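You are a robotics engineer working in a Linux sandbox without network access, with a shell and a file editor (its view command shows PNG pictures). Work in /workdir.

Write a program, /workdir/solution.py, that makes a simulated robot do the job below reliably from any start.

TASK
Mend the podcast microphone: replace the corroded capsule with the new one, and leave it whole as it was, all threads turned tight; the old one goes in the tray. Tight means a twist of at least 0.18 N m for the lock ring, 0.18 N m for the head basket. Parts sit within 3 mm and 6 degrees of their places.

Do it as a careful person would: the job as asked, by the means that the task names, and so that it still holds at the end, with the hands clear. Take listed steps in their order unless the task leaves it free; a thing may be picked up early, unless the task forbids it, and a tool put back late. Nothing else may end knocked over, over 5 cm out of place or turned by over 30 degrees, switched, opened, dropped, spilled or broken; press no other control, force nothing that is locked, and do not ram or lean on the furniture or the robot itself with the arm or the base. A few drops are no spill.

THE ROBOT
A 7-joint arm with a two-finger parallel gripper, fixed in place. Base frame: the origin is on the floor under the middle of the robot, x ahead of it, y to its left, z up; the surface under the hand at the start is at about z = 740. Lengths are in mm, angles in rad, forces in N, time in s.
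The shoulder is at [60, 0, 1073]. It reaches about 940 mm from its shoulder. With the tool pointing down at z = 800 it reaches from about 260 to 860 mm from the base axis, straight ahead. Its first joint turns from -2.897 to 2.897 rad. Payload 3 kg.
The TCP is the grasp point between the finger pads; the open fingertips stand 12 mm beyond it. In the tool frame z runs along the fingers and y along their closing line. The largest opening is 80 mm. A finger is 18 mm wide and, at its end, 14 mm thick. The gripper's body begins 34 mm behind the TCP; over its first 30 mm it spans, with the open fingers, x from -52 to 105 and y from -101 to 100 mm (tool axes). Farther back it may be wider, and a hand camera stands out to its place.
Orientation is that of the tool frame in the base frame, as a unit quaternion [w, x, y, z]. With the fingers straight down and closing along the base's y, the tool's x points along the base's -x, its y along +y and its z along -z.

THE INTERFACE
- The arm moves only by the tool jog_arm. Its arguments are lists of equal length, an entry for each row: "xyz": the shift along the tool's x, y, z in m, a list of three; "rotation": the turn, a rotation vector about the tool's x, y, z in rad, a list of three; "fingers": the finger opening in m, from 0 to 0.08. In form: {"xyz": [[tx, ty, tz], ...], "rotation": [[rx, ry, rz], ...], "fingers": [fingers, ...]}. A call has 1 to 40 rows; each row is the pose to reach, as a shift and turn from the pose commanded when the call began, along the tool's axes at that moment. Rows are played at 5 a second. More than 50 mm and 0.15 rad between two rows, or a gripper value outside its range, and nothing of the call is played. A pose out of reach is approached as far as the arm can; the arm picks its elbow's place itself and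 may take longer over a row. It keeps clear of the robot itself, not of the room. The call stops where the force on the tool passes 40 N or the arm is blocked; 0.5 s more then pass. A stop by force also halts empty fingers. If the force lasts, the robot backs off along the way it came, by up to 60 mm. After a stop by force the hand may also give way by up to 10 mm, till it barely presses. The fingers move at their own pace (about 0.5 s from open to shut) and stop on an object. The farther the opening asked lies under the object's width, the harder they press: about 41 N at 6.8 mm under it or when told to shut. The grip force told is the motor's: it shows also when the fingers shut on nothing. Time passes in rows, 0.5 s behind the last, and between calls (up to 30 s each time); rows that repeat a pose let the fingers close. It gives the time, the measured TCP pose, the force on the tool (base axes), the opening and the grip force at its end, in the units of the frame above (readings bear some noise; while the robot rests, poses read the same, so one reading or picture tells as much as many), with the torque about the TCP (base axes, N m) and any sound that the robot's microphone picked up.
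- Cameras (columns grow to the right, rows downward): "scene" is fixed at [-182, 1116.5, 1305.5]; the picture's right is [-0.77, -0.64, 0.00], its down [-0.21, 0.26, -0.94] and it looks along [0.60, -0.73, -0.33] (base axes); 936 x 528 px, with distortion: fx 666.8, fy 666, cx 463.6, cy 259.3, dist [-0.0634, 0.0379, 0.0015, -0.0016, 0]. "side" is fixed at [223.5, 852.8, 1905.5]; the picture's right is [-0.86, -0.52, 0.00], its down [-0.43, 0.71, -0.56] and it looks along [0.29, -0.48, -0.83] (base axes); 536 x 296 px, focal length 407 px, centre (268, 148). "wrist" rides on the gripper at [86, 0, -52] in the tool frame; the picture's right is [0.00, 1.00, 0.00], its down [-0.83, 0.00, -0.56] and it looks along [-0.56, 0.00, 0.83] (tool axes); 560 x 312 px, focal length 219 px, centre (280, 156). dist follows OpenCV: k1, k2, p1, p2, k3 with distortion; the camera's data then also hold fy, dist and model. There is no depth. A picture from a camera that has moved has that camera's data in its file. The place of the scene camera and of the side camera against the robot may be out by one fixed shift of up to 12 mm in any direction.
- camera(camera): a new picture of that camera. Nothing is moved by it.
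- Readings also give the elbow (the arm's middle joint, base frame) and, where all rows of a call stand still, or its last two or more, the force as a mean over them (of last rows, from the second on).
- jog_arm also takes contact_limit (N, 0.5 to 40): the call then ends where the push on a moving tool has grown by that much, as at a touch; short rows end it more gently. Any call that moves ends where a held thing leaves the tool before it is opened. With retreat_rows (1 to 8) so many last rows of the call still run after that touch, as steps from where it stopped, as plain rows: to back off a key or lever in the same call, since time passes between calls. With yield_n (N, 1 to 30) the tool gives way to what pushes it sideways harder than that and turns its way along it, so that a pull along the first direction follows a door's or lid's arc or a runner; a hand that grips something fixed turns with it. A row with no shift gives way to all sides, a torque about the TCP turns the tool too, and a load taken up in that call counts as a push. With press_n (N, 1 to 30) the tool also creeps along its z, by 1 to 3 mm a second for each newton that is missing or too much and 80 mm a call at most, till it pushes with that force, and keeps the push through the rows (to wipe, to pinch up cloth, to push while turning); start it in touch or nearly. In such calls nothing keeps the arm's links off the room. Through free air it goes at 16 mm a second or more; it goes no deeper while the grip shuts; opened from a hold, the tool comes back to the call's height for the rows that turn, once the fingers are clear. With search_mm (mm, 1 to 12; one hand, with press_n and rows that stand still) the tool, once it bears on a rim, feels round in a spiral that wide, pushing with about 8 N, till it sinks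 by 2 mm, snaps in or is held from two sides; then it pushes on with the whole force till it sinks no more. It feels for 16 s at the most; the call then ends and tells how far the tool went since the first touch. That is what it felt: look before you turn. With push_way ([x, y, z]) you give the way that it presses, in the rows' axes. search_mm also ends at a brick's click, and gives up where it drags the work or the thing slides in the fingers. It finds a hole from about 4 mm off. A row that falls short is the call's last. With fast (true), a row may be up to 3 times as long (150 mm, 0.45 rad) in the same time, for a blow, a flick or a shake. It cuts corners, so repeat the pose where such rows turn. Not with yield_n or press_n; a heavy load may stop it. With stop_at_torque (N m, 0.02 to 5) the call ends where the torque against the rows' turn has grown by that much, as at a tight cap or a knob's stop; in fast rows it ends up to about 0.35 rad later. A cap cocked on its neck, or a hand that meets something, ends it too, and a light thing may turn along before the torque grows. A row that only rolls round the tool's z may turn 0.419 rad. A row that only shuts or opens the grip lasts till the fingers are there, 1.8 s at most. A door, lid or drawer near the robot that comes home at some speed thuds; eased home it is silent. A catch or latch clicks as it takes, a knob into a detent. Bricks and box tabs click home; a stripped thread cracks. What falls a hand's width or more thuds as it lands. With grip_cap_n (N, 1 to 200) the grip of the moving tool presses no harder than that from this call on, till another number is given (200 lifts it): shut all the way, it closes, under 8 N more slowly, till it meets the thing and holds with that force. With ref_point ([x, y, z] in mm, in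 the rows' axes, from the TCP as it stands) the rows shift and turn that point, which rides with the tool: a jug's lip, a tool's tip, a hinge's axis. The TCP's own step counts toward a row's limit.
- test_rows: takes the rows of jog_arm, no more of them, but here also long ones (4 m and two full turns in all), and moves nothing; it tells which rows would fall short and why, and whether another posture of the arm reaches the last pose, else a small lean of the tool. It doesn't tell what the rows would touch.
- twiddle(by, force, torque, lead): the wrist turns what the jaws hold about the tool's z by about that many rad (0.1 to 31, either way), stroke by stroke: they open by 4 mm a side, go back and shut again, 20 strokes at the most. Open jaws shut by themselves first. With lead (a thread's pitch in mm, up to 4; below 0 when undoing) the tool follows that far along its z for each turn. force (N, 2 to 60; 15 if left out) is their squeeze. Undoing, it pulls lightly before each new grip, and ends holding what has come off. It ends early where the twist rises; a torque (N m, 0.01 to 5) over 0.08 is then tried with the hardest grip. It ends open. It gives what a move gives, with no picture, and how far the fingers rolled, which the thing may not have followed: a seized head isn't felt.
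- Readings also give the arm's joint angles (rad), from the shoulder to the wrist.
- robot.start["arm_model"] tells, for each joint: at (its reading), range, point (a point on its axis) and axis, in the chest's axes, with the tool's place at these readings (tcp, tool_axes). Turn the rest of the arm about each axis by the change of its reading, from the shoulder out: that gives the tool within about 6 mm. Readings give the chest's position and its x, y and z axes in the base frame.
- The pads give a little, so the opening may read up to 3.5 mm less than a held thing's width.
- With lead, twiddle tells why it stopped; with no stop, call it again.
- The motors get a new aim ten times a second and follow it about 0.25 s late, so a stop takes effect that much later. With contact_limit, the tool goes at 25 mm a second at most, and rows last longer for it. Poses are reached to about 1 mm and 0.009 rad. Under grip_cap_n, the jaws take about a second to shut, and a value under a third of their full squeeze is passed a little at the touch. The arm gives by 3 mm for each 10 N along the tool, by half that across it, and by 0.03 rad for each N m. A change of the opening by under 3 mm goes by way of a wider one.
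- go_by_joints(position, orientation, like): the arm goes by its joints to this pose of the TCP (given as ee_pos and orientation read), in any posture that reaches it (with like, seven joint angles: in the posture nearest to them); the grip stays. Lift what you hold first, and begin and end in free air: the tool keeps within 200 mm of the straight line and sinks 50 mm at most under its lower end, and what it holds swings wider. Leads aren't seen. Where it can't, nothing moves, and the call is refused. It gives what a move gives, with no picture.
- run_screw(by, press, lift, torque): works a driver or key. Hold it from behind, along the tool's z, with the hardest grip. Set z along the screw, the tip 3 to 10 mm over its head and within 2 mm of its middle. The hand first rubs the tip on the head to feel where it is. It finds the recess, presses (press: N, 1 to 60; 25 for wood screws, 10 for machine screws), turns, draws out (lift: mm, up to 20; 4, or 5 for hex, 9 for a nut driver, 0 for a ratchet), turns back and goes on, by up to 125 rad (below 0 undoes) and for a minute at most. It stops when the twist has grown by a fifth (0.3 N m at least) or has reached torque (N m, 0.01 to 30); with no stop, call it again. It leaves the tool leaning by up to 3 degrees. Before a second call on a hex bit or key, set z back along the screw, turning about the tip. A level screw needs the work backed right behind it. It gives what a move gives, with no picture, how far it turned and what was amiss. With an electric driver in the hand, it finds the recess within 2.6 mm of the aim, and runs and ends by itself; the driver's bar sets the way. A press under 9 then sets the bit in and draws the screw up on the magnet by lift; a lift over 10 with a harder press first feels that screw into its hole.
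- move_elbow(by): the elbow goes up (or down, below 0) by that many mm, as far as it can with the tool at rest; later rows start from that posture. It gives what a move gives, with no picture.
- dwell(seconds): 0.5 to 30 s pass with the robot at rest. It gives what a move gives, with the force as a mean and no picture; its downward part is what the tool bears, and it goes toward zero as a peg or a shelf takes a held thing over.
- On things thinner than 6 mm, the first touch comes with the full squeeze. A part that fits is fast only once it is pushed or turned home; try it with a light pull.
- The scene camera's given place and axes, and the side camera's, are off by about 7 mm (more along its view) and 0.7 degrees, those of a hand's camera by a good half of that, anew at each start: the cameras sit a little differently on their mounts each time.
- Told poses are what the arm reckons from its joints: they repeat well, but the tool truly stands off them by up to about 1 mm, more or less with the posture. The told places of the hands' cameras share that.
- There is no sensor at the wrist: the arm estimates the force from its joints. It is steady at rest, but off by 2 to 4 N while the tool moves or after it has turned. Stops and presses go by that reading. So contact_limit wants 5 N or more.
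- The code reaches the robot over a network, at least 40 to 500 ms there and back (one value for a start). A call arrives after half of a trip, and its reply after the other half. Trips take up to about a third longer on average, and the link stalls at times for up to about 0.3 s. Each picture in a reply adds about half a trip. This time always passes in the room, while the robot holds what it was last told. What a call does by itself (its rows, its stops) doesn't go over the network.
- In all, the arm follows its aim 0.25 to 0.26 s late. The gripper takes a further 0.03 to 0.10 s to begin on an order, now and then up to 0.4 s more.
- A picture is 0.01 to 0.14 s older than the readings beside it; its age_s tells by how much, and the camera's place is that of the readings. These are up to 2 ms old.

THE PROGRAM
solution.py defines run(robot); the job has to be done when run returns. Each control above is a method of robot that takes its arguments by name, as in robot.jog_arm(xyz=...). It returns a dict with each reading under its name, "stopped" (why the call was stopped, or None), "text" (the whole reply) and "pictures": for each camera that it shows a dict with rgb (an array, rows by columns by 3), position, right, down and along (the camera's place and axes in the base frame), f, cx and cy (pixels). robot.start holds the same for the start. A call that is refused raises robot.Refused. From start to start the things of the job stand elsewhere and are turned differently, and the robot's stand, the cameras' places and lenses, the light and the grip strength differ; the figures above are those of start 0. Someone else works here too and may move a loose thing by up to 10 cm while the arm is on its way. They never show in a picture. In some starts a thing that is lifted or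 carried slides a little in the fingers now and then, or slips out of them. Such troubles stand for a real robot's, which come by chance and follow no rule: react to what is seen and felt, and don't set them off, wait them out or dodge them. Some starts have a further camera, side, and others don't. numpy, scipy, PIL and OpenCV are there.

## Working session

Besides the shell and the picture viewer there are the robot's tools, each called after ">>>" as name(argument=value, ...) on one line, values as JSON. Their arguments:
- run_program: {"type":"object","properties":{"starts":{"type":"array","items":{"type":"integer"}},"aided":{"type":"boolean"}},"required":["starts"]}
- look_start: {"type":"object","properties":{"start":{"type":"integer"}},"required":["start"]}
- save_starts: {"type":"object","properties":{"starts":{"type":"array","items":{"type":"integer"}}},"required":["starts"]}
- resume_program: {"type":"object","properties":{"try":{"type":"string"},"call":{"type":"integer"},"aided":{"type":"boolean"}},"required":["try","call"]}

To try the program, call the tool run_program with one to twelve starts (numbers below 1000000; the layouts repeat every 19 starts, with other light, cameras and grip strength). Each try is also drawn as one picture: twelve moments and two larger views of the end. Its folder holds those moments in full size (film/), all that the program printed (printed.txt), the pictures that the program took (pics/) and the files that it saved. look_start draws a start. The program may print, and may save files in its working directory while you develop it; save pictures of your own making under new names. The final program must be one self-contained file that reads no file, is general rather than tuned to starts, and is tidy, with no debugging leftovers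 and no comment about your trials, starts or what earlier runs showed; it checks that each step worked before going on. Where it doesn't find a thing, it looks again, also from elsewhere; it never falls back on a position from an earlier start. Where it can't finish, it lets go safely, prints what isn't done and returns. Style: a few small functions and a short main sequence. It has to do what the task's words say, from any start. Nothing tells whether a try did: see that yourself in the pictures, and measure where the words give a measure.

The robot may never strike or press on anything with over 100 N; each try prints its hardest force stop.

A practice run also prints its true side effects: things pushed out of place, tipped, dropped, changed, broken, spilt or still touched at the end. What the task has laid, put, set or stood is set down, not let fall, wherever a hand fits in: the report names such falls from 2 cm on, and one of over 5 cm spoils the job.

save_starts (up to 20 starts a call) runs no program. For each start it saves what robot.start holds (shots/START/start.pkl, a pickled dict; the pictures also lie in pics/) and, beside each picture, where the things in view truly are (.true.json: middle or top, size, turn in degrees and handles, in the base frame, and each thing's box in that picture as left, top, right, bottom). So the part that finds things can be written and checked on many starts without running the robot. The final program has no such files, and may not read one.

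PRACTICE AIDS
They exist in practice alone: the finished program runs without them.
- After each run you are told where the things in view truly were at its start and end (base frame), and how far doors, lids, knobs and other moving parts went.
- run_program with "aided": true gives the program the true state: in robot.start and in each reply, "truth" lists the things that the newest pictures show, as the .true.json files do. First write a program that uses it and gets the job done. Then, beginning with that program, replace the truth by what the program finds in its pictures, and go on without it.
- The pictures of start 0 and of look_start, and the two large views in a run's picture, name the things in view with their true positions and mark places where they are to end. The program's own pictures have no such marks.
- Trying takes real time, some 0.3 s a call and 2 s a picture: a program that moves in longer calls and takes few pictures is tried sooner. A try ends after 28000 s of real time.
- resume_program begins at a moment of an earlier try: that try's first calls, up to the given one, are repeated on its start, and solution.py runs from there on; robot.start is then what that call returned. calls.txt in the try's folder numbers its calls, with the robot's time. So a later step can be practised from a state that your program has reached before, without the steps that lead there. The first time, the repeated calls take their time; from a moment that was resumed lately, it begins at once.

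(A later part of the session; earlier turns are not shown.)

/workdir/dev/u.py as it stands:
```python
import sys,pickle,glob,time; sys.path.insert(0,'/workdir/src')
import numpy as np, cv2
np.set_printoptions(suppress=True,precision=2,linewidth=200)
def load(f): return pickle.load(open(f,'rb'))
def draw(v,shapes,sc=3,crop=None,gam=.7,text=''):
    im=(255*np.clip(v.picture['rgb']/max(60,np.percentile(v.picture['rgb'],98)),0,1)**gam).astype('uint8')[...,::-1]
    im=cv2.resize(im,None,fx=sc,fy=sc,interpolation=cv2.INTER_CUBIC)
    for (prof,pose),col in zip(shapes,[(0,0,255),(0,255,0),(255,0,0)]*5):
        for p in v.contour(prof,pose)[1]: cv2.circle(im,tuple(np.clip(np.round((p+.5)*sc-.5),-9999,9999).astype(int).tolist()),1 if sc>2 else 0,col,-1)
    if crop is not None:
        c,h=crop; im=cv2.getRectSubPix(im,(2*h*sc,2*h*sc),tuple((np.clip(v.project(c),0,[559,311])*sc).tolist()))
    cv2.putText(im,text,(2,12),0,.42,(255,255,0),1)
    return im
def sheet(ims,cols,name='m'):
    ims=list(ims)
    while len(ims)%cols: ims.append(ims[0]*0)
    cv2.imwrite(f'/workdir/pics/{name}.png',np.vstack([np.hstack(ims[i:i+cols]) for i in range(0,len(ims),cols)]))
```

```bash
cd /workdir; cat solution.py | head -560
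```

```text
"""Replace the corroded capsule of a podcast microphone.

The head basket, foam insert and lock ring come off and are stood on the board; the old capsule
goes in the tray; then the new capsule and the three parts go on, and both threads are tightened.

Every part is a solid of revolution, found by matching its outline in wrist pictures.
Lengths are in mm and angles in rad, in the base frame unless said otherwise.
"""
from collections import namedtuple
from itertools import product

import cv2
import numpy as np
from scipy.spatial.transform import Rotation

UP = np.array([0.0, 0.0, 1.0])
TABLE = 740.0

# Profiles: (radius, height) from the bottom up, about a part's middle or the body's foot.
BODY = np.array([(64, 0), (64, 11), (20, 21), (25.5, 30), (25.5, 59.7), (20.6, 60), (20.6, 66),
                 (14.4, 67), (14.4, 79), (8.5, 79)])
CAPSULE = np.array([(6.3, -18), (6.3, -8), (14, -8), (14, -6), (11, -6), (11, 16.6), (9.6, 18)])
CROWN = np.array([(11, -2), (11, 16.6), (9.6, 18)])       # what the lock ring leaves in sight of a capsule
RING = np.array([(15.3, -6), (19, -6), (19, 6), (11.4, 6)])
FOAM = np.array([(11.7, -14), (18, -14), (18, 12.4), (16.4, 14)])
BASKET = np.array([(21.5, -32), (26, -32), (26, -18), (25, -18), (25.3, 24), (24, 28.3), (17, 32)])

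Pose = namedtuple("Pose", "centre axis")


# ---------------------------------------------------------------- seeing

def unit(v):
    return v / np.maximum(np.linalg.norm(v, axis=-1, keepdims=True), 1e-9)


def sample(image, pixels):
    """Image values at a two-dimensional array of pixel places; zero outside the image."""
    return cv2.remap(image, pixels.astype(np.float32), None, cv2.INTER_LINEAR)


def outline(profiles, pose, eye):
    """Points and tangents of the rims and flanks that can be seen from eye."""
    to_eye = eye - pose.centre
    side = unit(np.cross(pose.axis, to_eye))
    frame = np.array([np.cross(side, pose.axis), side, pose.axis])
    eye = frame @ to_eye
    rows = []
    for profile in profiles:
        for r, z in profile:
            a = np.linspace(0, 2 * np.pi, int(12 + 1.6 * r), endpoint=False)
            rows.append(np.c_[r * np.cos(a), r * np.sin(a), z + 0 * a, -np.sin(a), np.cos(a), 0 * a])
        for (r0, z0), (r1, z1) in zip(profile, profile[1:]):
            slope = (r1 - r0) / max(z1 - z0, 1e-6)
            cos = (r0 + slope * (eye[2] - z0)) / eye[0]
            if z1 - z0 > 3 and abs(cos) < 1:
                rise = np.arange(1.0, z1 - z0, 2.0)[:, None]
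                for sin in np.sqrt(1 - cos ** 2) * np.array([-1, 1]):
                    way = np.array([slope * cos, slope * sin, 1])
                    rows.append(np.c_[[r0 * cos, r0 * sin, z0] + rise * way, way + 0 * rise])
    points, tangents = np.hsplit(np.vstack(rows), 2)
    rays = points[:, None] + unit(eye - points)[:, None] * np.geomspace(0.5, 130, 36)[:, None]
    radii = np.hypot(rays[..., 0], rays[..., 1])
    inside = [radii < np.interp(rays[..., 2], p[:, 1], p[:, 0], 0, 0) - 0.05 for p in profiles]
    seen = ~np.any(inside, axis=(0, 2))
    return pose.centre + points[seen] @ frame, tangents[seen] @ frame


class View:
    """A wrist picture. mount, shared by all views, is the camera's error: a shift and a turn."""

    def __init__(self, picture, mount):
        self.picture, self.mount = picture, mount
        self.told = np.array([picture[k] for k in ("right", "down", "along")])
        rgb = cv2.GaussianBlur(picture["rgb"].astype(np.float32), (0, 0), 0.7)
        self.rgb = rgb * np.float32(170 / max(np.percentile(rgb, 90), 10))
        log = np.log(rgb + 4)
        self.tint = np.dstack([log[..., 0] - log[..., 1], log[..., 1] - log[..., 2], log[..., 1]])
        gy, gx = np.gradient(np.sqrt(self.rgb + 10), axis=(0, 1))
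        grain = np.dstack([t.sum(2) for t in (gx * gx - gy * gy, 2 * gx * gy, gx * gx + gy * gy)])
        grain = cv2.GaussianBlur(grain, (0, 0), 0.7)
        self.grain = grain / (grain[..., 2:] + 0.1)

    @property
    def eye(self):
        return self.picture["position"] + self.mount[:3] @ self.told

    def project(self, points):
        q = (points - self.eye) @ self.told.T @ Rotation.from_rotvec(self.mount[3:]).as_matrix()
        f, cx, cy = (self.picture[k] for k in ("f", "cx", "cy"))
        return f * q[..., :2] / np.maximum(q[..., 2:], 1) + [cx, cy]

    def shows(self, pixels):
        """Which pixels lie in the picture and clear of the open fingers."""
        across, down = np.moveaxis(pixels / self.rgb.shape[1::-1] - 0.5, -1, 0)
        fingers = (down > 0.2) & (abs(across) > 0.13) & (abs(across) < 0.12 + 0.55 * down)
        return (abs(across) < 0.49) & (abs(down) < 0.485) & ~fingers

    def contour(self, profiles, pose):
        """The outline's points, their pixels, and its normals in the picture."""
        points, tangents = outline(profiles, pose, self.eye)
        pixels = self.project(points)
        return points, pixels, unit(self.project(points + 0.5 * tangents) - pixels)[:, ::-1] * [1, -1]

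    def likeness(self, profiles, axis, centres):
        """How well the picture's edges run along the outline, for each of some nearby centres."""
        middle = centres.mean(0)
        points, _, normals = (values[::2] for values in self.contour(profiles, Pose(middle, axis)))
        nx, ny = normals.T
        grain = sample(self.grain, self.project(points - middle + centres[:, None]))
        return (grain[..., 0] @ (nx * nx - ny * ny) + grain[..., 1] @ (2 * nx * ny)) / len(points)

    def misfit(self, profiles, pose, reach):
        """Pixels from the outline to the nearest edges, their weights, and their
        derivatives by a shift and turn of the pose and of the mount."""
        points, pixels, normals = self.contour(profiles, pose)
        steps = np.arange(-reach - 0.75, reach + 0.8, 0.25)
        lines = pixels[:, None] + steps[:, None] * normals[:, None]
        colours = sum(sample(self.rgb, lines + k * normals[:, None, ::-1] * [1, -1]) for k in (-1, 0, 1)) / 3
        slopes, steps = np.linalg.norm(colours[:, 6:] - colours[:, :-6], axis=2), steps[4:-4]
        peaks = slopes[:, 1:-1] * (slopes[:, 1:-1] >= np.maximum(slopes[:, 2:], slopes[:, :-2]))
        best = (peaks * np.exp(-0.5 * (steps / reach) ** 2)).argmax(1)
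        strength = peaks[np.arange(len(best)), best] ** 2
        nudged = self.project(points[:, None] + 0.1 * np.eye(3)) - pixels[:, None]
        by_shift = (nudged * normals[:, None]).sum(2) / 0.1
        derivatives = np.c_[by_shift, np.cross(points - pose.centre, by_shift),
                            -by_shift @ self.told.T, np.cross(by_shift, points - self.eye) @ self.told.T]
        return steps[best], self.shows(pixels) * strength / (strength + 100), derivatives


def refine(views, profiles, pose, slack, axes=np.eye(3), reaches=(4, 3, 2, 2, 1.5)):
    """Pull a pose onto the edges; returns it with the share of its outline that the edges bear out.

    slack tells how far it may shift along and turn about axes; six further values free the mount.
    """
    scale = np.diag(np.r_[slack, np.zeros(12 - len(slack))])
    scale[:6] = np.kron(np.eye(2), axes) @ scale[:6]
    total = np.zeros(12)
    for reach in reaches:
        gaps, weights, derivatives = map(np.concatenate, zip(*(v.misfit(profiles, pose, reach) for v in views)))
        derivatives, step = derivatives @ scale, np.zeros(12)
        for width in reach * np.array([1, 0.5, 0.3, 0.3]):
            trust = weights / (1 + ((gaps - derivatives @ step) / width) ** 2)
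            weighted = derivatives.T * trust / 4
            step = np.linalg.solve(weighted @ derivatives + np.eye(12), weighted @ gaps - total)
        total += step
        change = scale @ step
        pose = Pose(pose.centre + change[:3], unit(pose.axis + np.cross(change[3:6], pose.axis)))
        views[0].mount += change[6:]
    return pose, np.mean(weights * np.exp(-0.5 * ((gaps - derivatives @ step) / 0.7) ** 2))


def support_for(views, profile, pose):
    """The share of an outline that the views bear out, with hardly any leeway in the pose."""
    return refine(views, [profile], pose, [1, 1, 1, 0.03, 0.03, 0.03])[1]


def matches(views, profiles, guesses):
    """Poses that suit the views, the best first. guesses are pairs of an axis and many centres."""
    found = []
    for axis, centres in guesses:
        patches = np.round((centres - centres.mean(0)) / 70) @ [1, 1e2, 1e4]
        for patch in np.unique(patches):
            near = centres[patches == patch]
            seeing = [v for v in views if v.shows(v.project(near.mean(0))) or len(views) == 1]
            seeing = sorted(seeing, key=lambda v: np.linalg.norm(v.eye - near[0]))[:3]
            if seeing:
                scores = sum(v.likeness(profiles, axis, near) for v in seeing) / (len(seeing) + 0.3)
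                found.append((scores.max(), Pose(near[scores.argmax()], axis)))
    return sorted(found, key=lambda item: -item[0])


# ---------------------------------------------------------------- moving

Hand = namedtuple("Hand", "tcp yaw lean")
CAMERA, SIGHT = np.array([86.0, 0.0, -52.0]), np.array([-0.56, 0.0, 0.83])    # in the tool frame


class Setback(Exception):
    """Something didn't go as planned; the step may look again and retry."""


def heading(v):
    return np.arctan2(v[1], v[0])


def towards(angle):
    return np.array([np.cos(angle), np.sin(angle), 0.0])


def attitude(yaw, lean):
    """Tool axes: fingers down and the camera looking towards yaw; a positive lean raises the camera."""
    return Rotation.from_euler("ZY", [yaw, lean]).as_matrix() * [-1, 1, -1]


def raised(hand, by):
    return hand._replace(tcp=hand.tcp + by * UP)


def aimed(point, distance, yaw, lean=0.0):
    """The hand whose camera looks at point from that far."""
    return Hand(point - attitude(yaw, lean) @ (CAMERA + distance * SIGHT), yaw, lean)


class Arm:
    """The robot's controls, in terms of hand poses."""

    def __init__(self, robot):
        self.robot, self.state, self.opening = robot, robot.start, 80.0
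        self.shoulder = np.add(robot.start["chest position"], robot.start["arm_model"]["point"][0])

    @property
    def tcp(self):
        return np.array(self.state["ee_pos"], float)

    @property
    def axes(self):
        return Rotation.from_quat(np.roll(self.state["orientation"], -1)).as_matrix()

    @property
    def width(self):
        return self.state["gripper_width"]

    @property
    def hand(self):
        axes = self.axes
        return Hand(self.tcp, heading(axes[:, 1]) - np.pi / 2, np.arctan2(axes[2, 0], -axes[2, 2]))

    def bearing(self, point):
        return heading(point - self.shoulder)

    def radius(self, points):
        return np.linalg.norm((points - self.shoulder)[..., :2], axis=-1)

    def around(self, bearing, radius, height, twist=0.0):
        """An upright hand at that bearing and radius from the shoulder."""
        return Hand(np.r_[self.shoulder[:2], height] + radius * towards(bearing), bearing + twist, 0.0)

    def twist(self, hand):
        """Yaw against the arm's bearing, counted within the range of the last joint."""
        return (hand.yaw - self.bearing(hand.tcp) + 2.35) % (2 * np.pi) - 2.35

    def reaches(self, hand):
        """Whether the wrist is at a fair distance from the shoulder, and the last joint within its range."""
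        along = attitude(hand.yaw, hand.lean)[:, 2]
        flange = hand.tcp - 207 * along - self.shoulder
        wrist = np.hypot(flange @ along, np.linalg.norm(np.cross(flange, along)) - 88)
        twist = self.twist(hand) - min(hand.lean, 0) * np.sin(self.twist(hand))
        return 240 < wrist < 712 and -1.8 < twist < 3.4 - 0.25 * max(hand.lean, 0)

    def forearm(self, hand):
        """Points on the underside of the wrist and of the forearm's end."""
        flange = hand.tcp - 207 * attitude(hand.yaw, hand.lean)[:, 2]
        points = [(back, side, 70 - abs(back - 90) / 5) for back in range(0, 181, 45) for side in (-45, 0, 45)]
        return flange + points @ attitude(self.bearing(flange), 0).T

    def strain(self, hand):
        """Leaning sideways comes easiest, and pointing outwards near the base hardest."""
        outwards = attitude(hand.yaw, hand.lean)[:, 2] @ towards(self.bearing(hand.tcp))
        return 0.3 * abs(outwards) + 4 * max(0, outwards - max(0, self.radius(hand.tcp) / 450 - 1))

    def jog(self, shifts, turns, **options):
        """Play rows; False if they were stopped."""
        self.state = self.robot.jog_arm(xyz=(shifts / 1000).tolist(), rotation=np.array(turns).tolist(),
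                                        fingers=[self.opening / 1000] * len(shifts), **options)
        if "left the tool" in (self.state["stopped"] or ""):
            raise Setback("it slipped out of the fingers")
        return not self.state["stopped"]

    def move(self, goal, step=40.0, **options):
        """Go straight to goal by at most step a row; False if stopped on the way."""
        start = self.hand
        turn = self.bearing(goal.tcp) + self.twist(goal) - self.bearing(start.tcp) - self.twist(start)
        shift, tilt = goal.tcp - start.tcp, goal.lean - start.lean
        count = int(max(np.linalg.norm(shift) / step, np.hypot(turn, tilt) / 0.13)) + 1
        shares = np.r_[np.arange(1, count + 1) / count, 1]
        for chunk in np.array_split(shares, max(count // 40, int(np.hypot(turn, tilt) / 2.8)) + 1):
            turns = [self.axes.T @ attitude(start.yaw + s * turn, start.lean + s * tilt) for s in chunk]
            shifts = (start.tcp + chunk[:, None] * shift - self.tcp) @ self.axes
            if not self.jog(shifts, Rotation.from_matrix(turns).as_rotvec(), **options):
                return False
        return True

    def go(self, goal, step=40.0, within=6.0, **options):
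        """Move through free air, and correct till the hand is that near to goal."""
        for _ in range(3):
            self.move(goal, step, **options)
            miss = np.linalg.norm((self.tcp - goal.tcp) * [1, 1, 0.5])
            if miss < within:
                return
            if any(word in (self.state["stopped"] or "") for word in ("blocked", "passed")):
                raise Setback("something is in the arm's way")
        if miss > 3:
            if not self.state["stopped"]:
                self.straighten()
            raise Setback("the hand couldn't get where it was sent")

    def straighten(self):
        """Rise into free air, and bring the joints back to a posture like the first."""
        self.move(raised(self.hand, max(0, TABLE + 250 - self.tcp[2])), 15)
        if self.tcp[2] > TABLE + 180:
            home = self.around(self.bearing(self.tcp), 555, TABLE + 360)
            self.move(home._replace(yaw=home.yaw + self.twist(self.hand)), 15)
            orientation = np.roll(Rotation.from_matrix(attitude(home.yaw, 0)).as_quat(), 1)
            self.state = self.robot.go_by_joints(position=home.tcp.tolist(), orientation=orientation.tolist(),
                                                 like=self.robot.start["joint angles"])

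    def roll(self, angle, advance=0.0, step=0.3, **options):
        """Turn about the tool's axis, clockwise seen from above; False if stopped."""
        shares = np.linspace(0, 1, int(abs(angle) / step) + 2)[1:, None]
        return self.jog(shares * advance * UP, shares * angle * UP, **options)

    def fingers(self, opening, **options):
        self.opening = min(opening, 80.0)
        self.jog(np.zeros((3, 3)), np.zeros((3, 3)), **options)

    def rest(self):
        self.state = self.robot.dwell(seconds=1)


# ---------------------------------------------------------------- the bench from above

CELL = 2.5
TRAY_AREA = 110 * 90


def distance_to(mask):
    """How far each cell is from the nearest one of the mask."""
    return CELL * cv2.distanceTransform(np.uint8(~mask), cv2.DIST_L2, 5)


def without_specks(mask, size):
    return cv2.morphologyEx(np.uint8(mask), cv2.MORPH_OPEN, np.ones((size, size)))


def largest_patch(mask):
    """The rectangle round the largest piece of a mask, as a mask."""
    contours = cv2.findContours(without_specks(mask, 3), cv2.RETR_EXTERNAL, cv2.CHAIN_APPROX_SIMPLE)[0]
    filled = np.zeros(mask.shape, np.uint8)
    if contours:
        corners = cv2.boxPoints(cv2.minAreaRect(max(contours, key=cv2.contourArea)))
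        cv2.fillConvexPoly(filled, np.int32(np.round(corners)), 1)
    return filled > 0


class Chart:
    """The bench in cells: which are bare, which are the tray, how far each lies beyond the board."""

    def __init__(self, views, foot):
        steps = np.arange(-640, 640, CELL)
        self.points = foot + np.dstack(np.meshgrid(steps, steps, [0.0]))
        pixels = [np.float32(view.project(self.points)) for view in views]
        seen = np.array([v.shows(p) for v, p in zip(views, pixels)])
        tints = np.array([sample(v.tint, p) for v, p in zip(views, pixels)])
        smooth = seen & [sample(v.grain, p)[..., 2] < 0.5 for v, p in zip(views, pixels)]

        def like(region):
            usual = np.median(tints[smooth & region], axis=0)
            votes = smooth & (abs(tints - usual) < [0.1, 0.13, 0.9]).all(-1)
            return cv2.medianBlur(np.uint8(2 * votes.sum(0) > seen.sum(0)), 3) > 0, usual

        board, self.board_tint = like(abs(self.away(foot) - 85) < 10)
        self.beyond = distance_to(largest_patch(board))
        table, _ = like((self.beyond > 15) & (self.beyond < 60))
        self.bare = np.where(self.beyond > 0, without_specks(table, 13) > 0, board)
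        self.clearance = distance_to(~self.bare)
        self.floor = np.where(self.beyond > 10, TABLE, foot[2])
        self.tray = None
        for view in views:
            self.spot_tray(view)

    def away(self, point):
        return np.linalg.norm((self.points - point)[..., :2], axis=-1)

    def cells(self, points):
        index = np.clip(np.round((points - self.points[0, 0]) / CELL).astype(int), 0, len(self.points) - 1)
        return index[..., 1], index[..., 0]

    def spot_tray(self, view):
        """Note where the red tray is, if the view shows all of it."""
        tint = sample(view.tint, view.project(self.points + 18 * UP)) - self.board_tint
        tray = largest_patch((tint[..., 0] > 0.45) & (tint[..., 1] < 0.15) & (self.beyond < 120))
        whole = 0.85 < tray.sum() * CELL ** 2 / TRAY_AREA < 1.3
        if whole:
            self.tray = tray
        return whole

    def tray_floor(self):
        return self.points[self.tray].mean(0) + 4 * UP

    def in_the_open(self, point):
        """Whether a point is on or at the board, or on the bare table."""
        return self.beyond[self.cells(point)] < 40 or self.bare[self.cells(point)]

    def in_tray(self, point):
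        return distance_to(~self.tray)[self.cells(point)] > 12


# ---------------------------------------------------------------- finding things

LEAD = 1 / (2 * np.pi)                    # a thread's advance for each rad
THREAD = 3.0                              # its length
TIGHT = 0.25                              # N m: what is asked, with a margin
LIGHT = 11                                # N: a squeeze that slips before the whole microphone turns
SEATED = 2.3                              # the most that a part may seem to be above its seat
UNDO_FROM, DO_UP_FROM = -1.7, 3.3         # the ends of a stroke of the wrist
TO_STAND, TO_FIT = 0.95, 1.25             # how far the hand can lean over the board, and over the microphone
HOVER = 45.0                              # the height over a grip from which a part is measured
PLAY = 7.5                                # how far each finger stands off a part that it isn't gripping
TWISTS = np.linspace(UNDO_FROM, DO_UP_FROM, 26)

# Points on the gripper's body, the camera and the wrist, in the tool frame.
SPINE = [(55, -45), (70, -42), (86, -40), (105, -58), (-52, -44), (-55, -100), (-60, -160), (-70, -220)]
HAND = np.array([*product((-28, 0, 28), range(-100, 101, 20), (-34, -90)),
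                 *((x, y, z) for y in (-24, 0, 24) for x, z in SPINE)])
FINGERTIPS = np.array([(x, y, 12) for x in (-9, 9) for y in (-22, -8, 8, 22)])


class Part:
    """seat: height of its middle on the microphone; hold: how far above its middle it is gripped;
    squeeze: how hard; tint: its log red/green and green/blue against the board's."""

    def __init__(self, name, profile, tint, seat, hold, squeeze, threaded=False):
        self.name, self.profile, self.tint = name, profile, tint
        self.seat, self.hold, self.squeeze, self.threaded = seat, hold, squeeze, threaded
        self.radius = np.interp(hold, self.profile[:, 1], self.profile[:, 0])
        self.bulk = np.linalg.norm(self.profile, axis=1).max()
        self.lying = min(np.arange(1.4, 1.8, 0.01), key=lambda t: self.depth([np.sin(t), 0, np.cos(t)]))
        self.pose, self.tight, self.fallen = None, False, False
        self.not_at, self.insertions = [], 0

    def width(self, hand):
        """Its size between the fingers of that hand."""
        endwise = by_ends(self.pose.axis @ attitude(hand.yaw, hand.lean))
        return 2 * (self.depth(UP) if endwise else self.radius)

    def depth(self, axis):
        """How far it reaches below its middle."""
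        return (self.profile @ [np.hypot(*axis[:2]), -axis[2]]).max()

    def tilt_to_rest(self, axis):
        """The least tilt at which a hand that has its axis so can put it down."""
        tilts = np.sign(slant(axis)) * np.array([0, self.lying, np.pi])
        return min(tilts, key=lambda tilt: max(awkwardness(slant(axis) - tilt), awkwardness(TO_STAND + 0.05)))


def by_ends(axis):
    """Whether a part with this axis in the tool frame is held by its ends."""
    return abs(axis[1]) > 0.7


def slant(axis):
    """The lean of the hand that brings such a part most upright."""
    return 0.0 if by_ends(axis) else np.arctan2(axis[0], -axis[2])


def awkwardness(lean):
    """How far a lean is from the one that keeps both the camera and the hand's back highest."""
    return abs(lean - 0.17)


def can_right(axis, most_lean):
    return not by_ends(axis) and -0.5 < slant(axis) < most_lean


def tilted(*tilts):
    """Axes all round at these tilts."""
    return [np.sin(tilt) * towards(angle) + np.cos(tilt) * UP for tilt in tilts
            for angle in np.linspace(0, 2 * np.pi, 1 + int(19.5 * np.sin(tilt)), endpoint=False)]


def grid(centre, across, along, span, step=1.5):
    a, b = np.mgrid[-span:span + step:step, -span:span + step:step].reshape(2, -1, 1)
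    return centre + a * across + b * along


def propped_up(point):
    """Guesses for a part near a point that rests on something else, at any tilt."""
    centres = point + np.mgrid[-15:16:2.5, -15:16:2.5, -10:16:2.5].reshape(3, -1).T
    return [(axis, centres) for axis in tilted(*np.linspace(0, np.pi, 10))]


class Bench:
    """Keeps track of where everything is, and takes the hand about without touching it."""

    def __init__(self, robot, parts):
        self.robot, self.arm, self.parts = robot, Arm(robot), parts
        self.mount = np.zeros(6)
        self.foot = self.chart = self.first_chart = None
        self.held = self.in_hand = None
        self.surveys, self.tried_grips, self.bad_spots = 0, [], []

    def look(self):
        return View(self.robot.camera(camera="wrist")["pictures"]["wrist"], self.mount)

    def gap(self, part):
        """How far a part is above its seat; infinite if it isn't on the microphone."""
        if part.pose is None or np.linalg.norm((part.pose.centre - self.foot)[:2]) > 8 or part.pose.axis[2] < 0.9:
            return np.inf
        return part.pose.centre[2] - self.foot[2] - part.seat

    def stack(self):
        """Profiles of the body and of all that is on it."""
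        return [BODY] + [p.profile + [0, p.seat + self.gap(p)] for p in self.parts if self.gap(p) < np.inf]

    def top(self):
        return self.foot[2] + max(profile[-1, 1] for profile in self.stack())

    def move_microphone(self, foot):
        for part in self.parts:
            if self.gap(part) < np.inf:
                part.pose = Pose(part.pose.centre + foot - self.foot, part.pose.axis)
        self.foot = foot

    def heights(self, wanted):
        """How high things reach all over the chart, leaving out the part that is wanted."""
        chart = self.chart
        bare = chart.bare | (abs(chart.beyond - 9) < 8)
        if wanted:
            bare = bare | (chart.away(wanted.pose.centre) < wanted.bulk + 12)
        inside = np.maximum(distance_to(bare) - CELL, 0)
        heights = chart.floor + np.where(chart.beyond > 0, (1.7 * inside).clip(0, 260), (4 * inside).clip(0, 23))
        heights[distance_to(chart.tray) + distance_to(~chart.tray) < 9] = self.foot[2] + 23
        things = [(self.foot, 64, self.foot[2] + 18), (self.foot, 26, self.top())]
        things += [(p.pose.centre, p.bulk, p.pose.centre[2] + p.depth(-p.pose.axis))
                   for p in self.parts if p.pose and p is not wanted and self.gap(p) == np.inf]
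        for centre, radius, top in things:
            heights = np.maximum(heights, (top + 6) * (chart.away(centre) < radius + 10))
        return heights

    def choose(self, options, wanted=None):
        """The hand that the arm reaches best and that keeps clearest.

        An option is a cost and a hand, and perhaps a further hand that is to follow from it.
        """
        heights, loose = self.heights(wanted), wanted and self.gap(wanted) == np.inf

        def price(hand):
            points = HAND
            if loose:
                points = np.vstack([HAND, FINGERTIPS + np.sign(FINGERTIPS) * [0, wanted.width(hand) / 2, 0]])
            body = np.vstack([hand.tcp + points @ attitude(hand.yaw, hand.lean).T, self.arm.forearm(hand)])
            overlap = np.maximum(heights[self.chart.cells(body)] + 1 - body[:, 2], 0)
            return self.arm.strain(hand) + 0.5 * np.sqrt(overlap).sum()

        options = [option for option in options if all(map(self.arm.reaches, option[1:]))]
        if not options:
            raise Setback("it is out of the arm's reach")
        return min(options, key=lambda option: option[0] + sum(map(price, option[1:])))[1]

    def travel(self, goal):
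        """Go to goal over the top of everything. Long turns are made upright, in easy reach."""
        arm, start = self.arm, self.arm.hand
        step, overhang = (15, self.held.bulk + np.linalg.norm(self.in_hand.centre)) if self.held else (40, 20)
        level = self.top() + 18 + overhang
        turn = abs(arm.twist(goal) - arm.twist(start))
        if np.linalg.norm((goal.tcp - start.tcp)[:2]) > 15 or max(turn, abs(goal.lean - start.lean)) > 0.2:
            if start.tcp[2] < level:
                arm.go(raised(start, level - start.tcp[2]), step)
            if turn > 1.8 and max(abs(start.lean), abs(goal.lean)) > 0.2:
```

```bash
cd /workdir; sed -n 561,1090p solution.py
```

```text
                middle = (start.tcp + goal.tcp) / 2
                for twist in arm.twist(start), arm.twist(goal):
                    arm.go(arm.around(arm.bearing(middle), min(arm.radius(middle), 720), level, twist), step)
            if goal.tcp[2] < level:
                arm.go(raised(goal, level - goal.tcp[2]), step)
        arm.go(goal, step)

    def look_from(self, hand):
        self.travel(hand)
        return self.look()

    def find_microphone(self, profiles):
        """Look round the table for the microphone, and return where its foot is."""
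        for bearing in (0.5, 0.0, 1.0, -0.5, 1.5, -1.0):
            self.arm.go(raised(self.arm.hand, max(0, TABLE + 210 - self.arm.tcp[2])))
            self.arm.go(self.arm.around(bearing, 430, TABLE + 340))
            view = self.look()
            centres = grid(self.arm.around(bearing, 600, TABLE + 10).tcp, towards(0), towards(np.pi / 2), 350, 5)
            for _, guess in matches([view], profiles, [(UP, centres[view.shows(view.project(centres))])])[:2]:
                pose, support = refine([view], profiles, guess, [10, 10, 10, 0, 0, 0])
                if support > 0.42:
                    return pose.centre
        raise Setback("the microphone is nowhere to be seen")

    def calibrate(self, fitted):
        """Circle the whole microphone to learn its exact place, and how the camera sits on the hand."""
        self.foot = self.find_microphone([BODY] + [p.profile + [0, p.seat] for p in fitted])
        for part in fitted:
            part.pose = Pose(self.foot + part.seat * UP, UP)
        views = []
        for twist, lean in ((-1.5, 0), (-1.1, -0.6), (0, 0), (1.6, 0.5), (1.9, -0.6), (1.6, 0), (3.1, 0)):
            yaw = self.arm.bearing(self.foot) + twist
            self.arm.go(Hand(self.foot + 172 * UP + 120 * lean * towards(yaw), yaw, lean), within=1.5)
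            views.append(self.look())
        pose, support = refine(views, self.stack(), Pose(self.foot, UP), [20] * 3 + [0] * 3 + [5] * 3 + [0.01] * 3,
                               reaches=(20, 16, 12, 8, 5, 3, 2, 2, 1.5))
        if support < 0.42:
            self.mount *= 0
            raise Setback("the views of the microphone don't agree")
        self.move_microphone(pose.centre)
        return True

    def track_microphone(self, view):
        guesses = [(UP, grid(self.foot, towards(0), towards(np.pi / 2), 9))]
        for _, guess in matches([view], self.stack(), guesses):
            pose, support = refine([view], self.stack(), guess, [3, 3, 0, 0, 0, 0])
            if support > 0.27:
                return self.move_microphone(pose.centre)
        self.move_microphone(np.r_[self.find_microphone(self.stack())[:2], self.foot[2]])
        raise Setback("the microphone wasn't where it had been")

    def survey(self):
        """Chart the bench anew, each time from somewhat other places; returns the views."""
        self.arm.fingers(80)
        bearing = self.arm.bearing(self.foot) + 0.2 * np.sin(2.4 * self.surveys)
        self.surveys += 1
        stands = [(-0.55, 420, 320, 1.3)] + [(turn, 400, 320, 0) for turn in (-0.55, 0, 0.55)]
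        stands += [(turn, 700, 290, 0) for turn in (0.5, 0.2, -0.1, -0.45)]
        views = [self.look_from(self.arm.around(bearing + turn, radius, TABLE + height, twist))
                 for turn, radius, height, twist in stands]
        chart = Chart(views, self.foot)
        if chart.tray is None:
            raise Setback("the tray is nowhere to be seen")
        self.chart, self.first_chart = chart, self.first_chart or chart
        return views

    def has_colour(self, part, view, pose):
        """Whether the view shows the part's colour at that pose, and another round it."""
        spokes = view.contour([part.profile], pose)[0] - pose.centre
        halo = 1.3 * part.bulk * unit(np.cross(spokes, pose.centre - view.eye))
        inner, outer = np.median(sample(view.tint, view.project(pose.centre + [0.85 * spokes, halo])), axis=1)
        return (view.shows(view.project(pose.centre))
                and all(abs((inner - self.chart.board_tint)[:2] - part.tint) < [0.38, 0.6])
                and np.linalg.norm((inner - outer) * [1, 1, 0.3]) > 0.25 * np.linalg.norm(part.tint))

    def has_room(self, part, pose):
        """Whether the part could be at that pose without being inside the table or the microphone."""
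        if pose.centre[2] - part.depth(pose.axis) < TABLE - 5:
            return False
        radius, height = np.linalg.norm((pose.centre - self.foot)[:2]), pose.centre[2] - self.foot[2]
        underside = height - min(part.radius, part.depth(UP))
        return height > part.seat - 3 or radius > np.interp(underside + 3, BODY[:, 1], BODY[:, 0]) + 5

    def recognise(self, part, views, guesses, slacks, least, axes=np.eye(3)):
        """The pose that the part's outline and colour bear out, or None. Of the slacks,
        a later one counts only where it fits clearly better."""
        best = None
        for _, guess in matches(views, [part.profile], guesses)[:12]:
            for rank, slack in enumerate(slacks):
                pose, support = refine(views, [part.profile], guess, slack, axes)
                support -= 0.06 * rank
                if (support > least and self.has_room(part, pose)
                        and any(self.has_colour(part, view, pose) for view in views)):
                    best, least = pose, support
        return best

    def on_the_axis(self, part):
        return [(UP, self.foot + (part.seat + np.arange(0, 45.0))[:, None] * UP)]

    def at_rest(self, part, cells):
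        """Guesses for all the ways in which a part may stand or lie in some cells of the chart."""
        chart = self.chart
        for other in self.parts:
            if other.pose and other is not part:
                cells = cells & (chart.away(other.pose.centre) > other.radius + 6)
        floor = chart.floor + np.interp(chart.away(self.foot), (20, 64, 65), (21, 11, 0)) + 4 * chart.tray
        spots = np.c_[chart.points[cells][:, :2], floor[cells]]
        return [(axis, spots + part.depth(axis) * UP) for axis in tilted(0, part.lying, np.pi) if len(spots)]

    def look_at(self, point, way):
        """A close view of a point, looking roughly that way."""
        stands = product(self.arm.bearing(point) + TWISTS, (0, -0.15, -0.3, -0.45), (200, 250, 330))
        return self.look_from(self.choose(
            (height / 200 - lean - 4 * np.cos(yaw - way), aimed(point, height / np.cos(0.6 - lean), yaw, lean))
            for yaw, lean, height in stands))

    def inspect(self, part, point):
        """Look for a part near a point, from two sides that the microphone doesn't hide.

        A faint likeness counts only if it holds from two further sides.
        """
        distance = np.linalg.norm((point - self.foot)[:2])
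        way = heading(self.foot - point) if 30 < distance < 150 else self.arm.bearing(point)
        way += 0.4 * np.sin(2.4 * len(part.not_at))
        views = [self.look_at(point, way + side) for side in (-0.8, 0.8)]
        guesses = self.at_rest(part, self.chart.away(point) < 30)
        if distance < 30:
            guesses += self.on_the_axis(part)
        slacks = [3, 3, 0, 0, 0, 0.3], [3, 3, 5, 0.2, 0.2, 0.3]
        pose = self.recognise(part, views, guesses, slacks, 0.5)
        if not pose:
            if self.first_chart.in_the_open(point):
                guesses += propped_up(point)
            pose = self.recognise(part, views, guesses, slacks, 0.34)
            if pose and support_for(views, part.profile, pose) < 0.5:
                views = [self.look_at(point, way + side) for side in (-2.1, 2.1)]
                pose = pose if support_for(views, part.profile, pose) > 0.34 else None
        part.pose = pose

    def promise(self, part, point):
        """A place promises more if it once was bare or is near the board, less if it was searched in vain."""
        first, cell = self.first_chart, self.first_chart.cells(point)
        in_vain = sum(np.linalg.norm(point - place) < 25 for place in part.not_at)
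        return (0.15 if first.clearance[cell] > 8 else -first.beyond[cell] / 1500) - 0.05 * in_vain

    def likely_places(self, part, views):
        """A few places where the views hint at the part, and last the top of the microphone."""
        chart, places = self.chart, []
        cells = (~chart.bare & ((chart.beyond < 60) | (distance_to(chart.bare) < 35))
                 & (chart.beyond < 300) & (abs(self.arm.radius(chart.points) - 600) < 330))
        cells[::2, ::2] = cells[1::2, 1::2] = False
        hints = matches(views, [part.profile], self.at_rest(part, cells) + self.on_the_axis(part))
        for _, guess in sorted(hints, key=lambda hint: -hint[0] - self.promise(part, hint[1].centre)):
            fresh = len(places) < 5 and all(np.linalg.norm(guess.centre - place) > 25 for place in places)
            if fresh and self.has_room(part, guess) and any(self.has_colour(part, v, guess) for v in views):
                places.append(guess.centre)
        return places + [self.foot + (part.seat + 10) * UP]

    def search(self, part):
        """Look for a part all over the bench, then closely at the likeliest places."""
        for place in self.likely_places(part, self.survey()):
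            part.not_at.append(place)
            self.inspect(part, place)
            if part.pose:
                part.not_at.pop()
                return True
        raise Setback(f"the {part.name} is nowhere to be seen")

    def confirm(self, part):
        """Measure a part from close above; False if it isn't there."""
        view = self.look()
        self.chart.spot_tray(view)
        if self.gap(part) < np.inf:
            self.track_microphone(view)
        if self.gap(part) < np.inf and part.pose.axis[2] > 0.985:
            guesses, slacks = self.on_the_axis(part), ([0.1, 0.1, 3, 0, 0, 0], [2, 2, 3, 0.1, 0.1, 0])
        else:
            guesses = [(part.pose.axis, grid(part.pose.centre, towards(0), towards(np.pi / 2), 18))]
            slacks = ([3, 3, 0, 0, 0, 0.2],)
        pose = self.recognise(part, [view], guesses, slacks, 0.33)
        part.pose = pose or part.pose
        return pose is not None

    def check_hold(self, view):
        """Measure how the held part sits between the pads: much as before, or else slid further."""
        tcp, axes = self.arm.tcp, self.arm.axes
        slacks = [3, 0.5, 3, 0, 0, 0], [3, 0.5, 3, 0, 0.4, 0]
        for span, least in (0, 0.42), (15, 0.27):
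            centres = grid(tcp + axes @ self.in_hand.centre, axes[:, 0], axes[:, 2], span)
            pose = self.recognise(self.held, [view], [(axes @ self.in_hand.axis, centres)], slacks, least, axes)
            if pose:
                self.in_hand = Pose((pose.centre - tcp) @ axes, pose.axis @ axes)
                return


# ---------------------------------------------------------------- handling things

class Fitter(Bench):
    """Picks parts up, turns them on their threads and puts them down."""

    def grip_for(self, part, yaw, lean):
        """The hand with its pads on the part and its fingertips just off the ground."""
        (centre, axis), axes = part.pose, attitude(yaw, lean)
        hold = 0 if by_ends(axis @ axes) else part.hold * np.sign(axis[2] + 0.5)
        tcp = centre + hold * axis - 3 * axes[:, 2]
        tcp[2] = max(tcp[2], centre[2] - part.depth(axis) + 1.5 + 12 * np.cos(lean) + 9 * abs(np.sin(lean)))
        return Hand(tcp, yaw, lean)

    def grips(self, part, twist, most_lean):
        """Ways to grip a part, with costs. Those that can't bring it upright serve to lay it better."""
        centre, axis = part.pose
        tried = [hand for hand in self.tried_grips if np.linalg.norm(hand.tcp - centre) < 30]
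        for yaw, lean in product(self.arm.bearing(centre) + TWISTS, np.arange(-12, 21) * 0.05):
            in_hand = axis @ attitude(yaw, lean)
            askew = np.hypot(in_hand[0], in_hand[2]) if by_ends(in_hand) else abs(in_hand[1])
            if askew < 0.35:
                hand, needed = self.grip_for(part, yaw, lean), slant(in_hand)
                tilt = part.tilt_to_rest(in_hand)
                detour = 2 * max(abs(tilt), part.lying) + max(awkwardness(lean), awkwardness(needed - tilt))
                cost = abs(needed) if can_right(in_hand, most_lean) else detour
                cost += sum(np.cos(h.yaw - yaw) > 0.9 and abs(h.lean - lean) < 0.3 for h in tried)
                yield 2 * cost + 3 * askew + 0.03 * abs(self.arm.twist(hand) - twist), hand

    def approach(self, part, twist=0.0, most_lean=TO_STAND):
        """Hover over a part, finding it again if it has moved; returns the hand that would grip it."""
        for _ in range(3):
            if not part.pose:
                self.search(part)
            hand = self.choose(self.grips(part, twist if self.gap(part) < np.inf else 0, most_lean), part)
            self.tried_grips.append(hand)
            self.travel(raised(hand, HOVER))
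            self.arm.fingers(80)
            if self.confirm(part):
                self.tried_grips.pop()
                return self.grip_for(part, hand.yaw, hand.lean)
            self.inspect(part, part.pose.centre)
        raise Setback(f"the {part.name} can't be made out")

    def close_on(self, part):
        self.arm.fingers(0, grip_cap_n=part.squeeze)
        width = part.width(self.arm.hand)
        if not width - 5 < self.arm.width < max(width, 2 * part.profile[:, 0].max()) + 3:
            raise Setback(f"the fingers missed the {part.name}")

    def take_hold(self, part, hand):
        if self.gap(part) == np.inf:
            self.tried_grips.append(hand)
        self.arm.fingers(part.width(hand) + 2 * PLAY + 1)
        self.arm.go(raised(hand, HOVER - 8), within=2)
        try:
            self.arm.go(hand, 5, within=0.4, contact_limit=10)
        except Setback:                   # flat ends can still be gripped with a finger over the board's edge
            if not by_ends(part.pose.axis @ self.arm.axes) or np.linalg.norm(self.arm.tcp - hand.tcp) > 14:
                raise
            self.arm.go(raised(self.arm.hand, 1))
        self.close_on(part)

    def release(self):
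        if self.arm.opening == 0:
            self.arm.fingers(self.arm.width + 2 * PLAY)

    def clings(self, part):
        """Whether a part that was let go hangs on one of the fingers instead of staying below."""
        axes = self.arm.axes
        centre, axis = self.arm.tcp + axes @ self.in_hand.centre, axes @ self.in_hand.axis
        guesses = [(axis, centre + [shift]) for shift in (PLAY * axes[:, 1], -PLAY * axes[:, 1], -HOVER * UP)]
        pose = self.recognise(part, [self.look()], guesses, ([2, 2, 2, 0, 0, 0],), 0.3)
        return pose is not None and pose.centre[2] > centre[2] - HOVER / 2

    def let_go(self):
        """Open the fingers and rise. A part that comes up with them is put back and wiped off."""
        arm, hand, part = self.arm, self.arm.hand, self.held
        self.held = None
        self.release()
        arm.go(raised(hand, HOVER), 10)
        for wipe in (5, 7, 9):
            if not part or not self.clings(part):
                return
            print(f"setback: the {part.name} clings to a finger")
            arm.go(raised(hand, 6), 5, contact_limit=8)
            arm.move(raised(hand, -wipe), 1.2, contact_limit=5)
            arm.go(raised(hand, HOVER), 10)

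    def grip_anew(self, part, twist):
        """Let go of a part on its thread, swing the wrist back and grip again."""
        arm, height = self.arm, self.arm.tcp[2]
        self.release()
        arm.roll(arm.twist(arm.hand) - twist, step=0.4)
        arm.go(Hand(np.r_[self.foot[:2], height], arm.bearing(self.foot) + twist, 0), within=0.4)
        self.close_on(part)

    def unscrew(self, part):
        """Turn till a light pull lifts the part off: in long strokes, and in short ones at the thread's end."""
        arm = self.arm
        squeeze, to_spin = (part.squeeze, THREAD / LEAD) if self.gap(part) < SEATED else (LIGHT, 0)
        for _ in range(12):
            if arm.move(raised(arm.hand, 7), 0.6, contact_limit=7, grip_cap_n=part.squeeze):
                return
            if arm.twist(arm.hand) > DO_UP_FROM - 0.5:
                self.grip_anew(part, UNDO_FROM)
            stroke = min(DO_UP_FROM - arm.twist(arm.hand), max(to_spin, 0) + 0.7)
            arm.roll(-stroke, -stroke * (LEAD + 0.14), grip_cap_n=squeeze)
            squeeze, to_spin = LIGHT, to_spin - stroke
        raise Setback(f"the {part.name} doesn't come off")

    def resistance(self):
        """The torque against a slight further turn: by how much its reading drops as the fingers open."""
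        self.arm.roll(0.12, step=0.03)
        strained = self.arm.state["ft_torque"][2]
        self.release()
        return strained - self.arm.state["ft_torque"][2]

    def screw_down(self, part):
        """Spin the part down its thread, then snug it bit by bit; True once it has felt tight three times."""
        arm, to_spin, felt_tight = self.arm, min(self.gap(part), THREAD) / LEAD, 0
        for _ in range(20):
            if arm.twist(arm.hand) < UNDO_FROM + 0.5:
                self.grip_anew(part, DO_UP_FROM)
            else:
                self.close_on(part)
            if to_spin > 0:
                stroke = min(arm.twist(arm.hand) - UNDO_FROM, to_spin)
                arm.move(raised(arm.hand, -4), 0.6, contact_limit=5, grip_cap_n=LIGHT)
                arm.roll(stroke, stroke * LEAD)
                to_spin -= stroke
            elif (torque := self.resistance()) > TIGHT:
                felt_tight += 1
                if felt_tight == 3:
                    print(f"the {part.name} is tight: {torque:.2f} N m")
                    return True
            elif torque < TIGHT / 3 and not felt_tight:
                to_spin = 1.5
        return False

    def pick(self, part, hand):
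        """Grip a part and lift it, unscrewing it first if it is on its thread."""
        self.take_hold(part, hand)
        centre, axis = (part.pose.centre - self.arm.tcp) @ self.arm.axes, part.pose.axis @ self.arm.axes
        self.in_hand = Pose(centre * [1, 0, 1], unit(axis * ([0, 1, 0] if by_ends(axis) else [1, 0, 1])))
        if part.threaded and self.gap(part) < THREAD + SEATED:
            self.unscrew(part)
        self.held, part.pose = part, None
        self.arm.go(raised(self.arm.hand, 30), 5, contact_limit=12)

    def holding_at(self, centre, yaw, tilt):
        """The hand that has the held part's middle at centre, tilted by that much."""
        lean = slant(self.in_hand.axis) - tilt
        return Hand(centre - attitude(yaw, lean) @ self.in_hand.centre, yaw, lean)

    def placings(self, centre, tilt):
        """Ways to put the held part at centre; where it will lie, with the grip that then rights it."""
        for twist in TWISTS:
            hand = self.holding_at(centre, self.arm.bearing(centre) + twist, tilt)
            axis = attitude(hand.yaw, hand.lean) @ self.in_hand.axis
            following = [Hand(centre + 3 * UP, heading(-axis), -0.55)] if axis[2] < 0.5 else []
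            yield 0.03 * abs(twist), hand, *following

    def offer(self, centre, above, tilt=0.0):
        """Carry the held part to above a place, and take a look there."""
        view = self.look_from(raised(self.choose(self.placings(centre, tilt)), above))
        self.check_hold(view)
        return view

    def lower(self, centre, above, tilt=0.0):
        """Ease the held part down till it bears; returns how far above centre that is."""
        hand = self.holding_at(centre, self.arm.hand.yaw, tilt)
        self.arm.go(raised(hand, above), 5, within=0.3, contact_limit=8)
        self.arm.move(raised(hand, -7), 1.2, contact_limit=5)
        return self.arm.tcp[2] - hand.tcp[2]

    def set_down(self, in_tray=False):
        """Stand the held part in the tray or on a free spot; lay it if the grip doesn't allow that."""
        part, axis = self.held, self.in_hand.axis
        tilt = part.tilt_to_rest(axis)
        depth = part.depth(attitude(0, slant(axis) - tilt) @ axis) * UP
        centre = self.tray_spot(depth, tilt) if in_tray else self.free_spot(depth, tilt)
        try:
            self.offer(centre, 25, tilt)
            if self.lower(centre, 6, tilt) > 4 and self.lower(centre, 5, tilt) > 10:
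                raise Setback(f"something is in the way of the {part.name}")
        except Setback:
            self.bad_spots.append(centre)
            raise
        part.pose = Pose(centre, self.arm.axes @ self.in_hand.axis if tilt or by_ends(axis) else UP)
        self.let_go()

    def tray_spot(self, depth, tilt):
        """The place in the middle of the tray, as seen from over it, or from higher if need be."""
        for above in (60, 230):
            if self.chart.spot_tray(self.offer(self.chart.tray_floor() + depth, above, tilt)):
                return self.chart.tray_floor() + depth
        raise Setback("the tray isn't where it had been")

    def free_spot(self, depth, tilt):
        """A bare place on the board in easy reach, near the microphone but with room for the hand."""
        chart = self.chart
        room = np.minimum(distance_to(~chart.bare | (chart.beyond > 0)), chart.away(self.foot) - 90)
        for other in self.parts:
            if other.pose:
                room = np.minimum(room, chart.away(other.pose.centre) - 2 * other.bulk)
        for spot in self.bad_spots:
            room = np.minimum(room, 25 + chart.away(spot) / 3)
        costs = (np.maximum(55 - room, 0) / 15 + abs(chart.away(self.foot) - 5 * self.held.bulk) / 300
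                 + np.maximum(self.arm.radius(chart.points) - 750, 0) / 15)[::8, ::8].ravel()
        spots = chart.points[::8, ::8].reshape(-1, 3) + depth
        hand = self.choose((costs[i] + cost, *hands) for i in costs.argsort()[:120]
                           for cost, *hands in self.placings(spots[i], tilt))
        return hand.tcp + attitude(hand.yaw, hand.lean) @ self.in_hand.centre

    def insert(self):
        """Put the held part on the microphone, trying a little to the side where it catches.

        It is let go once it is seated, or so far over what is there that it settles by itself.
        """
        part = self.held
        above = self.top() - self.foot[2] - part.seat + part.depth(UP) + 2
        for _ in range(9):
            view, hand = self.offer(self.foot + part.seat * UP, above + 12), self.arm.hand
            if hand.lean > 0.4:           # from so far above, the fingers hide the microphone
                view = self.look_from(hand._replace(tcp=hand.tcp + 70 * towards(hand.yaw)))
            self.track_microphone(view)
            aside = 0.6 * np.sqrt(part.insertions % 9) * towards(2.4 * part.insertions)
            part.insertions += 1
            gap = self.lower(self.foot + part.seat * UP + aside, above)
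            if gap < np.clip(above - 14, 5, 17.5):
                break
        part.pose = Pose(self.foot + (part.seat + gap) * UP, UP)
        self.let_go()

    def free_hand(self):
        """After a setback: set down what is still held, or else open the fingers."""
        if self.held and self.arm.width > 8:
            self.set_down()
        elif self.arm.opening == 0:
            if self.held:
                self.held.fallen = True
            self.let_go()


# ---------------------------------------------------------------- the job
# Each step looks at how things stand. It returns True if its goal is met, and else does what comes next.

def take_off(fitter, part):
    """Goal: the part rests on the bench, away from the microphone."""
    hand = fitter.approach(part, UNDO_FROM * part.threaded)
    if np.linalg.norm((part.pose.centre - fitter.foot)[:2]) > 45:
        return True
    fitter.pick(part, hand)
    fitter.set_down()


def scrap(fitter, part):
    """Goal: the part has been set down in the tray."""
    hand = fitter.approach(part)
    if fitter.chart.in_tray(part.pose.centre) and not part.fallen:
        return True
    part.fallen = False
    fitter.pick(part, hand)
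    fitter.set_down(in_tray=True)


def fit(fitter, part):
    """Goal: the part sits on its seat, and is tight if it has a thread."""
    hand = fitter.approach(part, DO_UP_FROM * part.threaded, TO_FIT)
    gap = fitter.gap(part)
    if gap < SEATED and part.tight == part.threaded:
        return True
    if part.threaded and gap < THREAD + SEATED:
        fitter.take_hold(part, hand)
        part.tight = fitter.screw_down(part)
        part.pose = Pose(fitter.foot + part.seat * UP, UP)
        fitter.let_go()
        return
    fitter.pick(part, hand)
    if can_right(fitter.in_hand.axis, TO_FIT + 0.05):
        fitter.insert()
    else:
        fitter.set_down()


def lock_in(fitter, capsule, ring):
    """Goal: the capsule stands out of the tight ring. If it doesn't, both go on anew."""
    fitter.approach(ring, DO_UP_FROM)
    seated = Pose(fitter.foot + capsule.seat * UP, UP)
    if support_for([fitter.look()], CROWN, seated) > 0.36 and ring.tight:
        return True
    ring.tight = False
    if not all(carry_out(fitter, *step) for step in ((take_off, ring), (fit, capsule), (fit, ring))):
        raise Setback(f"the {capsule.name} isn't locked in")


def withdraw(fitter, by):
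    return fitter.arm.move(raised(fitter.arm.hand, by))


def carry_out(fitter, step, *subjects, tries=14):
    """Repeat a step till it finds its goal met; False if it never does."""
    for _ in range(tries):
        try:
            fitter.free_hand()
            if step(fitter, *subjects):
                return True
        except (Setback, fitter.robot.Refused) as trouble:
            print("setback:", trouble)
            fitter.arm.rest()
    return False


def run(robot):
    old = Part("corroded capsule", CAPSULE, (0.65, 0.35), seat=87, hold=7, squeeze=30)
    new = Part("new capsule", CAPSULE, (0.0, 0.0), seat=87, hold=7, squeeze=30)
    ring = Part("lock ring", RING, (0.2, 0.9), seat=79, hold=4.5, squeeze=200, threaded=True)
    foam = Part("foam insert", FOAM, (0.15, 1.25), seat=99, hold=11, squeeze=12)
    basket = Part("head basket", BASKET, (-0.05, -0.15), seat=92, hold=11, squeeze=21, threaded=True)
    fitter = Fitter(robot, [old, new, ring, foam, basket])
    steps = [("find the microphone", Bench.calibrate, [old, ring, foam, basket]),
             ("find the new capsule", Bench.search, new),
             *((f"take off the {part.name}", take_off, part) for part in (basket, foam, ring)),
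             ("put the corroded capsule in the tray", scrap, old),
             *((f"fit the {part.name}", fit, part) for part in (new, ring)),
             ("check that the new capsule is locked in", lock_in, new, ring),
             *((f"fit the {part.name}", fit, part) for part in (foam, basket))]
    while steps and carry_out(fitter, *steps[0][1:]):
        steps.pop(0)
    carry_out(fitter, withdraw, 80, tries=3)
    print("not done: " + ", ".join(name for name, *_ in steps) if steps else "the microphone is mended")
```

```bash
cd /workdir; cmp solution.py runs/046_start61/solution.py && echo same; cat runs/046_start61/printed.txt; sed -n 205,262p runs/046_start61/calls.txt | cut -c1-260; cat dev/t18.py; ls dev
```

```text
same
setback: the fingers missed the lock ring
setback: the fingers missed the lock ring
the lock ring is tight: 0.44 N m
the head basket is tight: 0.86 N m
the microphone is mended
205 357.1 s jog_arm
206 360.6 s jog_arm
207 361.6 s jog_arm
208 361.7 s camera
209 363.2 s jog_arm
210 364.2 s jog_arm
211 365.1 s jog_arm
212 368.0 s jog_arm
213 369.4 s jog_arm
214 371.2 s jog_arm
215 371.2 s camera
216 372.7 s jog_arm
217 374.1 s jog_arm
218 374.2 s camera
219 375.6 s jog_arm
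220 377.4 s jog_arm
221 378.8 s jog_arm
222 380.0 s jog_arm
223 380.1 s camera
224 382.1 s jog_arm
225 383.1 s jog_arm
226 385.5 s jog_arm
227 386.5 s jog_arm
228 387.4 s jog_arm
229 388.3 s jog_arm
230 389.9 s dwell
231 391.2 s jog_arm
232 393.0 s jog_arm
233 394.8 s jog_arm
234 396.6 s jog_arm
235 397.9 s jog_arm
236 399.3 s jog_arm
237 399.6 s camera
238 401.1 s jog_arm
239 402.1 s jog_arm
240 404.4 s jog_arm
241 405.4 s jog_arm
242 406.4 s jog_arm
243 407.2 s jog_arm
244 408.8 s dwell
245 410.1 s jog_arm
246 411.9 s jog_arm
247 413.7 s jog_arm
248 416.5 s jog_arm
249 417.8 s jog_arm
250 419.2 s jog_arm
251 419.3 s camera
252 420.8 s jog_arm
253 421.8 s jog_arm
254 424.1 s jog_arm
255 425.1 s jog_arm
256 426.1 s jog_arm
257 427.5 s jog_arm
258 429.6 s jog_arm
259 432.1 s jog_arm
260 435.1 s jog_arm
261 436.4 s jog_arm
262 436.5 s camera
from u import *
d,a,b=sys.argv[1],int(sys.argv[2]),int(sys.argv[3])
C=[l.split() for l in open(f'../runs/{d}/calls.txt') if l.strip().endswith('camera')]
F=sorted(glob.glob(f'../runs/{d}/pics/*_wrist.png'))[1:]; ims=[]
for c,f in zip(C,F):
    if a<=float(c[1])<=b:
        im=cv2.imread(f); im=(255*np.clip(im/np.percentile(im,98),0,1)**.7).astype('uint8'); im=cv2.resize(im,None,fx=float(sys.argv[4]),fy=float(sys.argv[4])); cv2.putText(im,c[1],(2,14),0,.5,(255,255,0),1); ims.append(im)
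sheet(ims,int(3/float(sys.argv[4])))
drops.py
drops2.py
e1.py
e10.py
e2.py
e3.py
e4.py
e5.py
e6.py
e7.py
e8.py
e9.py
ed.py
hooks.py
lg.sh
lib0.py
mont.py
mounts.pkl
solution_031.py
src_016
src_022
src_031
src_045
t1.py
t10.py
t11.py
t12.py
t13.py
t14.py
t15.py
t16.py
t17.py
t18.py
t19.py
t2.py
t20.py
t21.py
t22.py
t23.py
t24.py
t25.py
t26.py
t27.py
t3.py
t4.py
t5.py
t6.py
t7.py
t8.py
t9.py
tq.sh
u.py
v0.py
x1.py
x2.py
yaw.py
```

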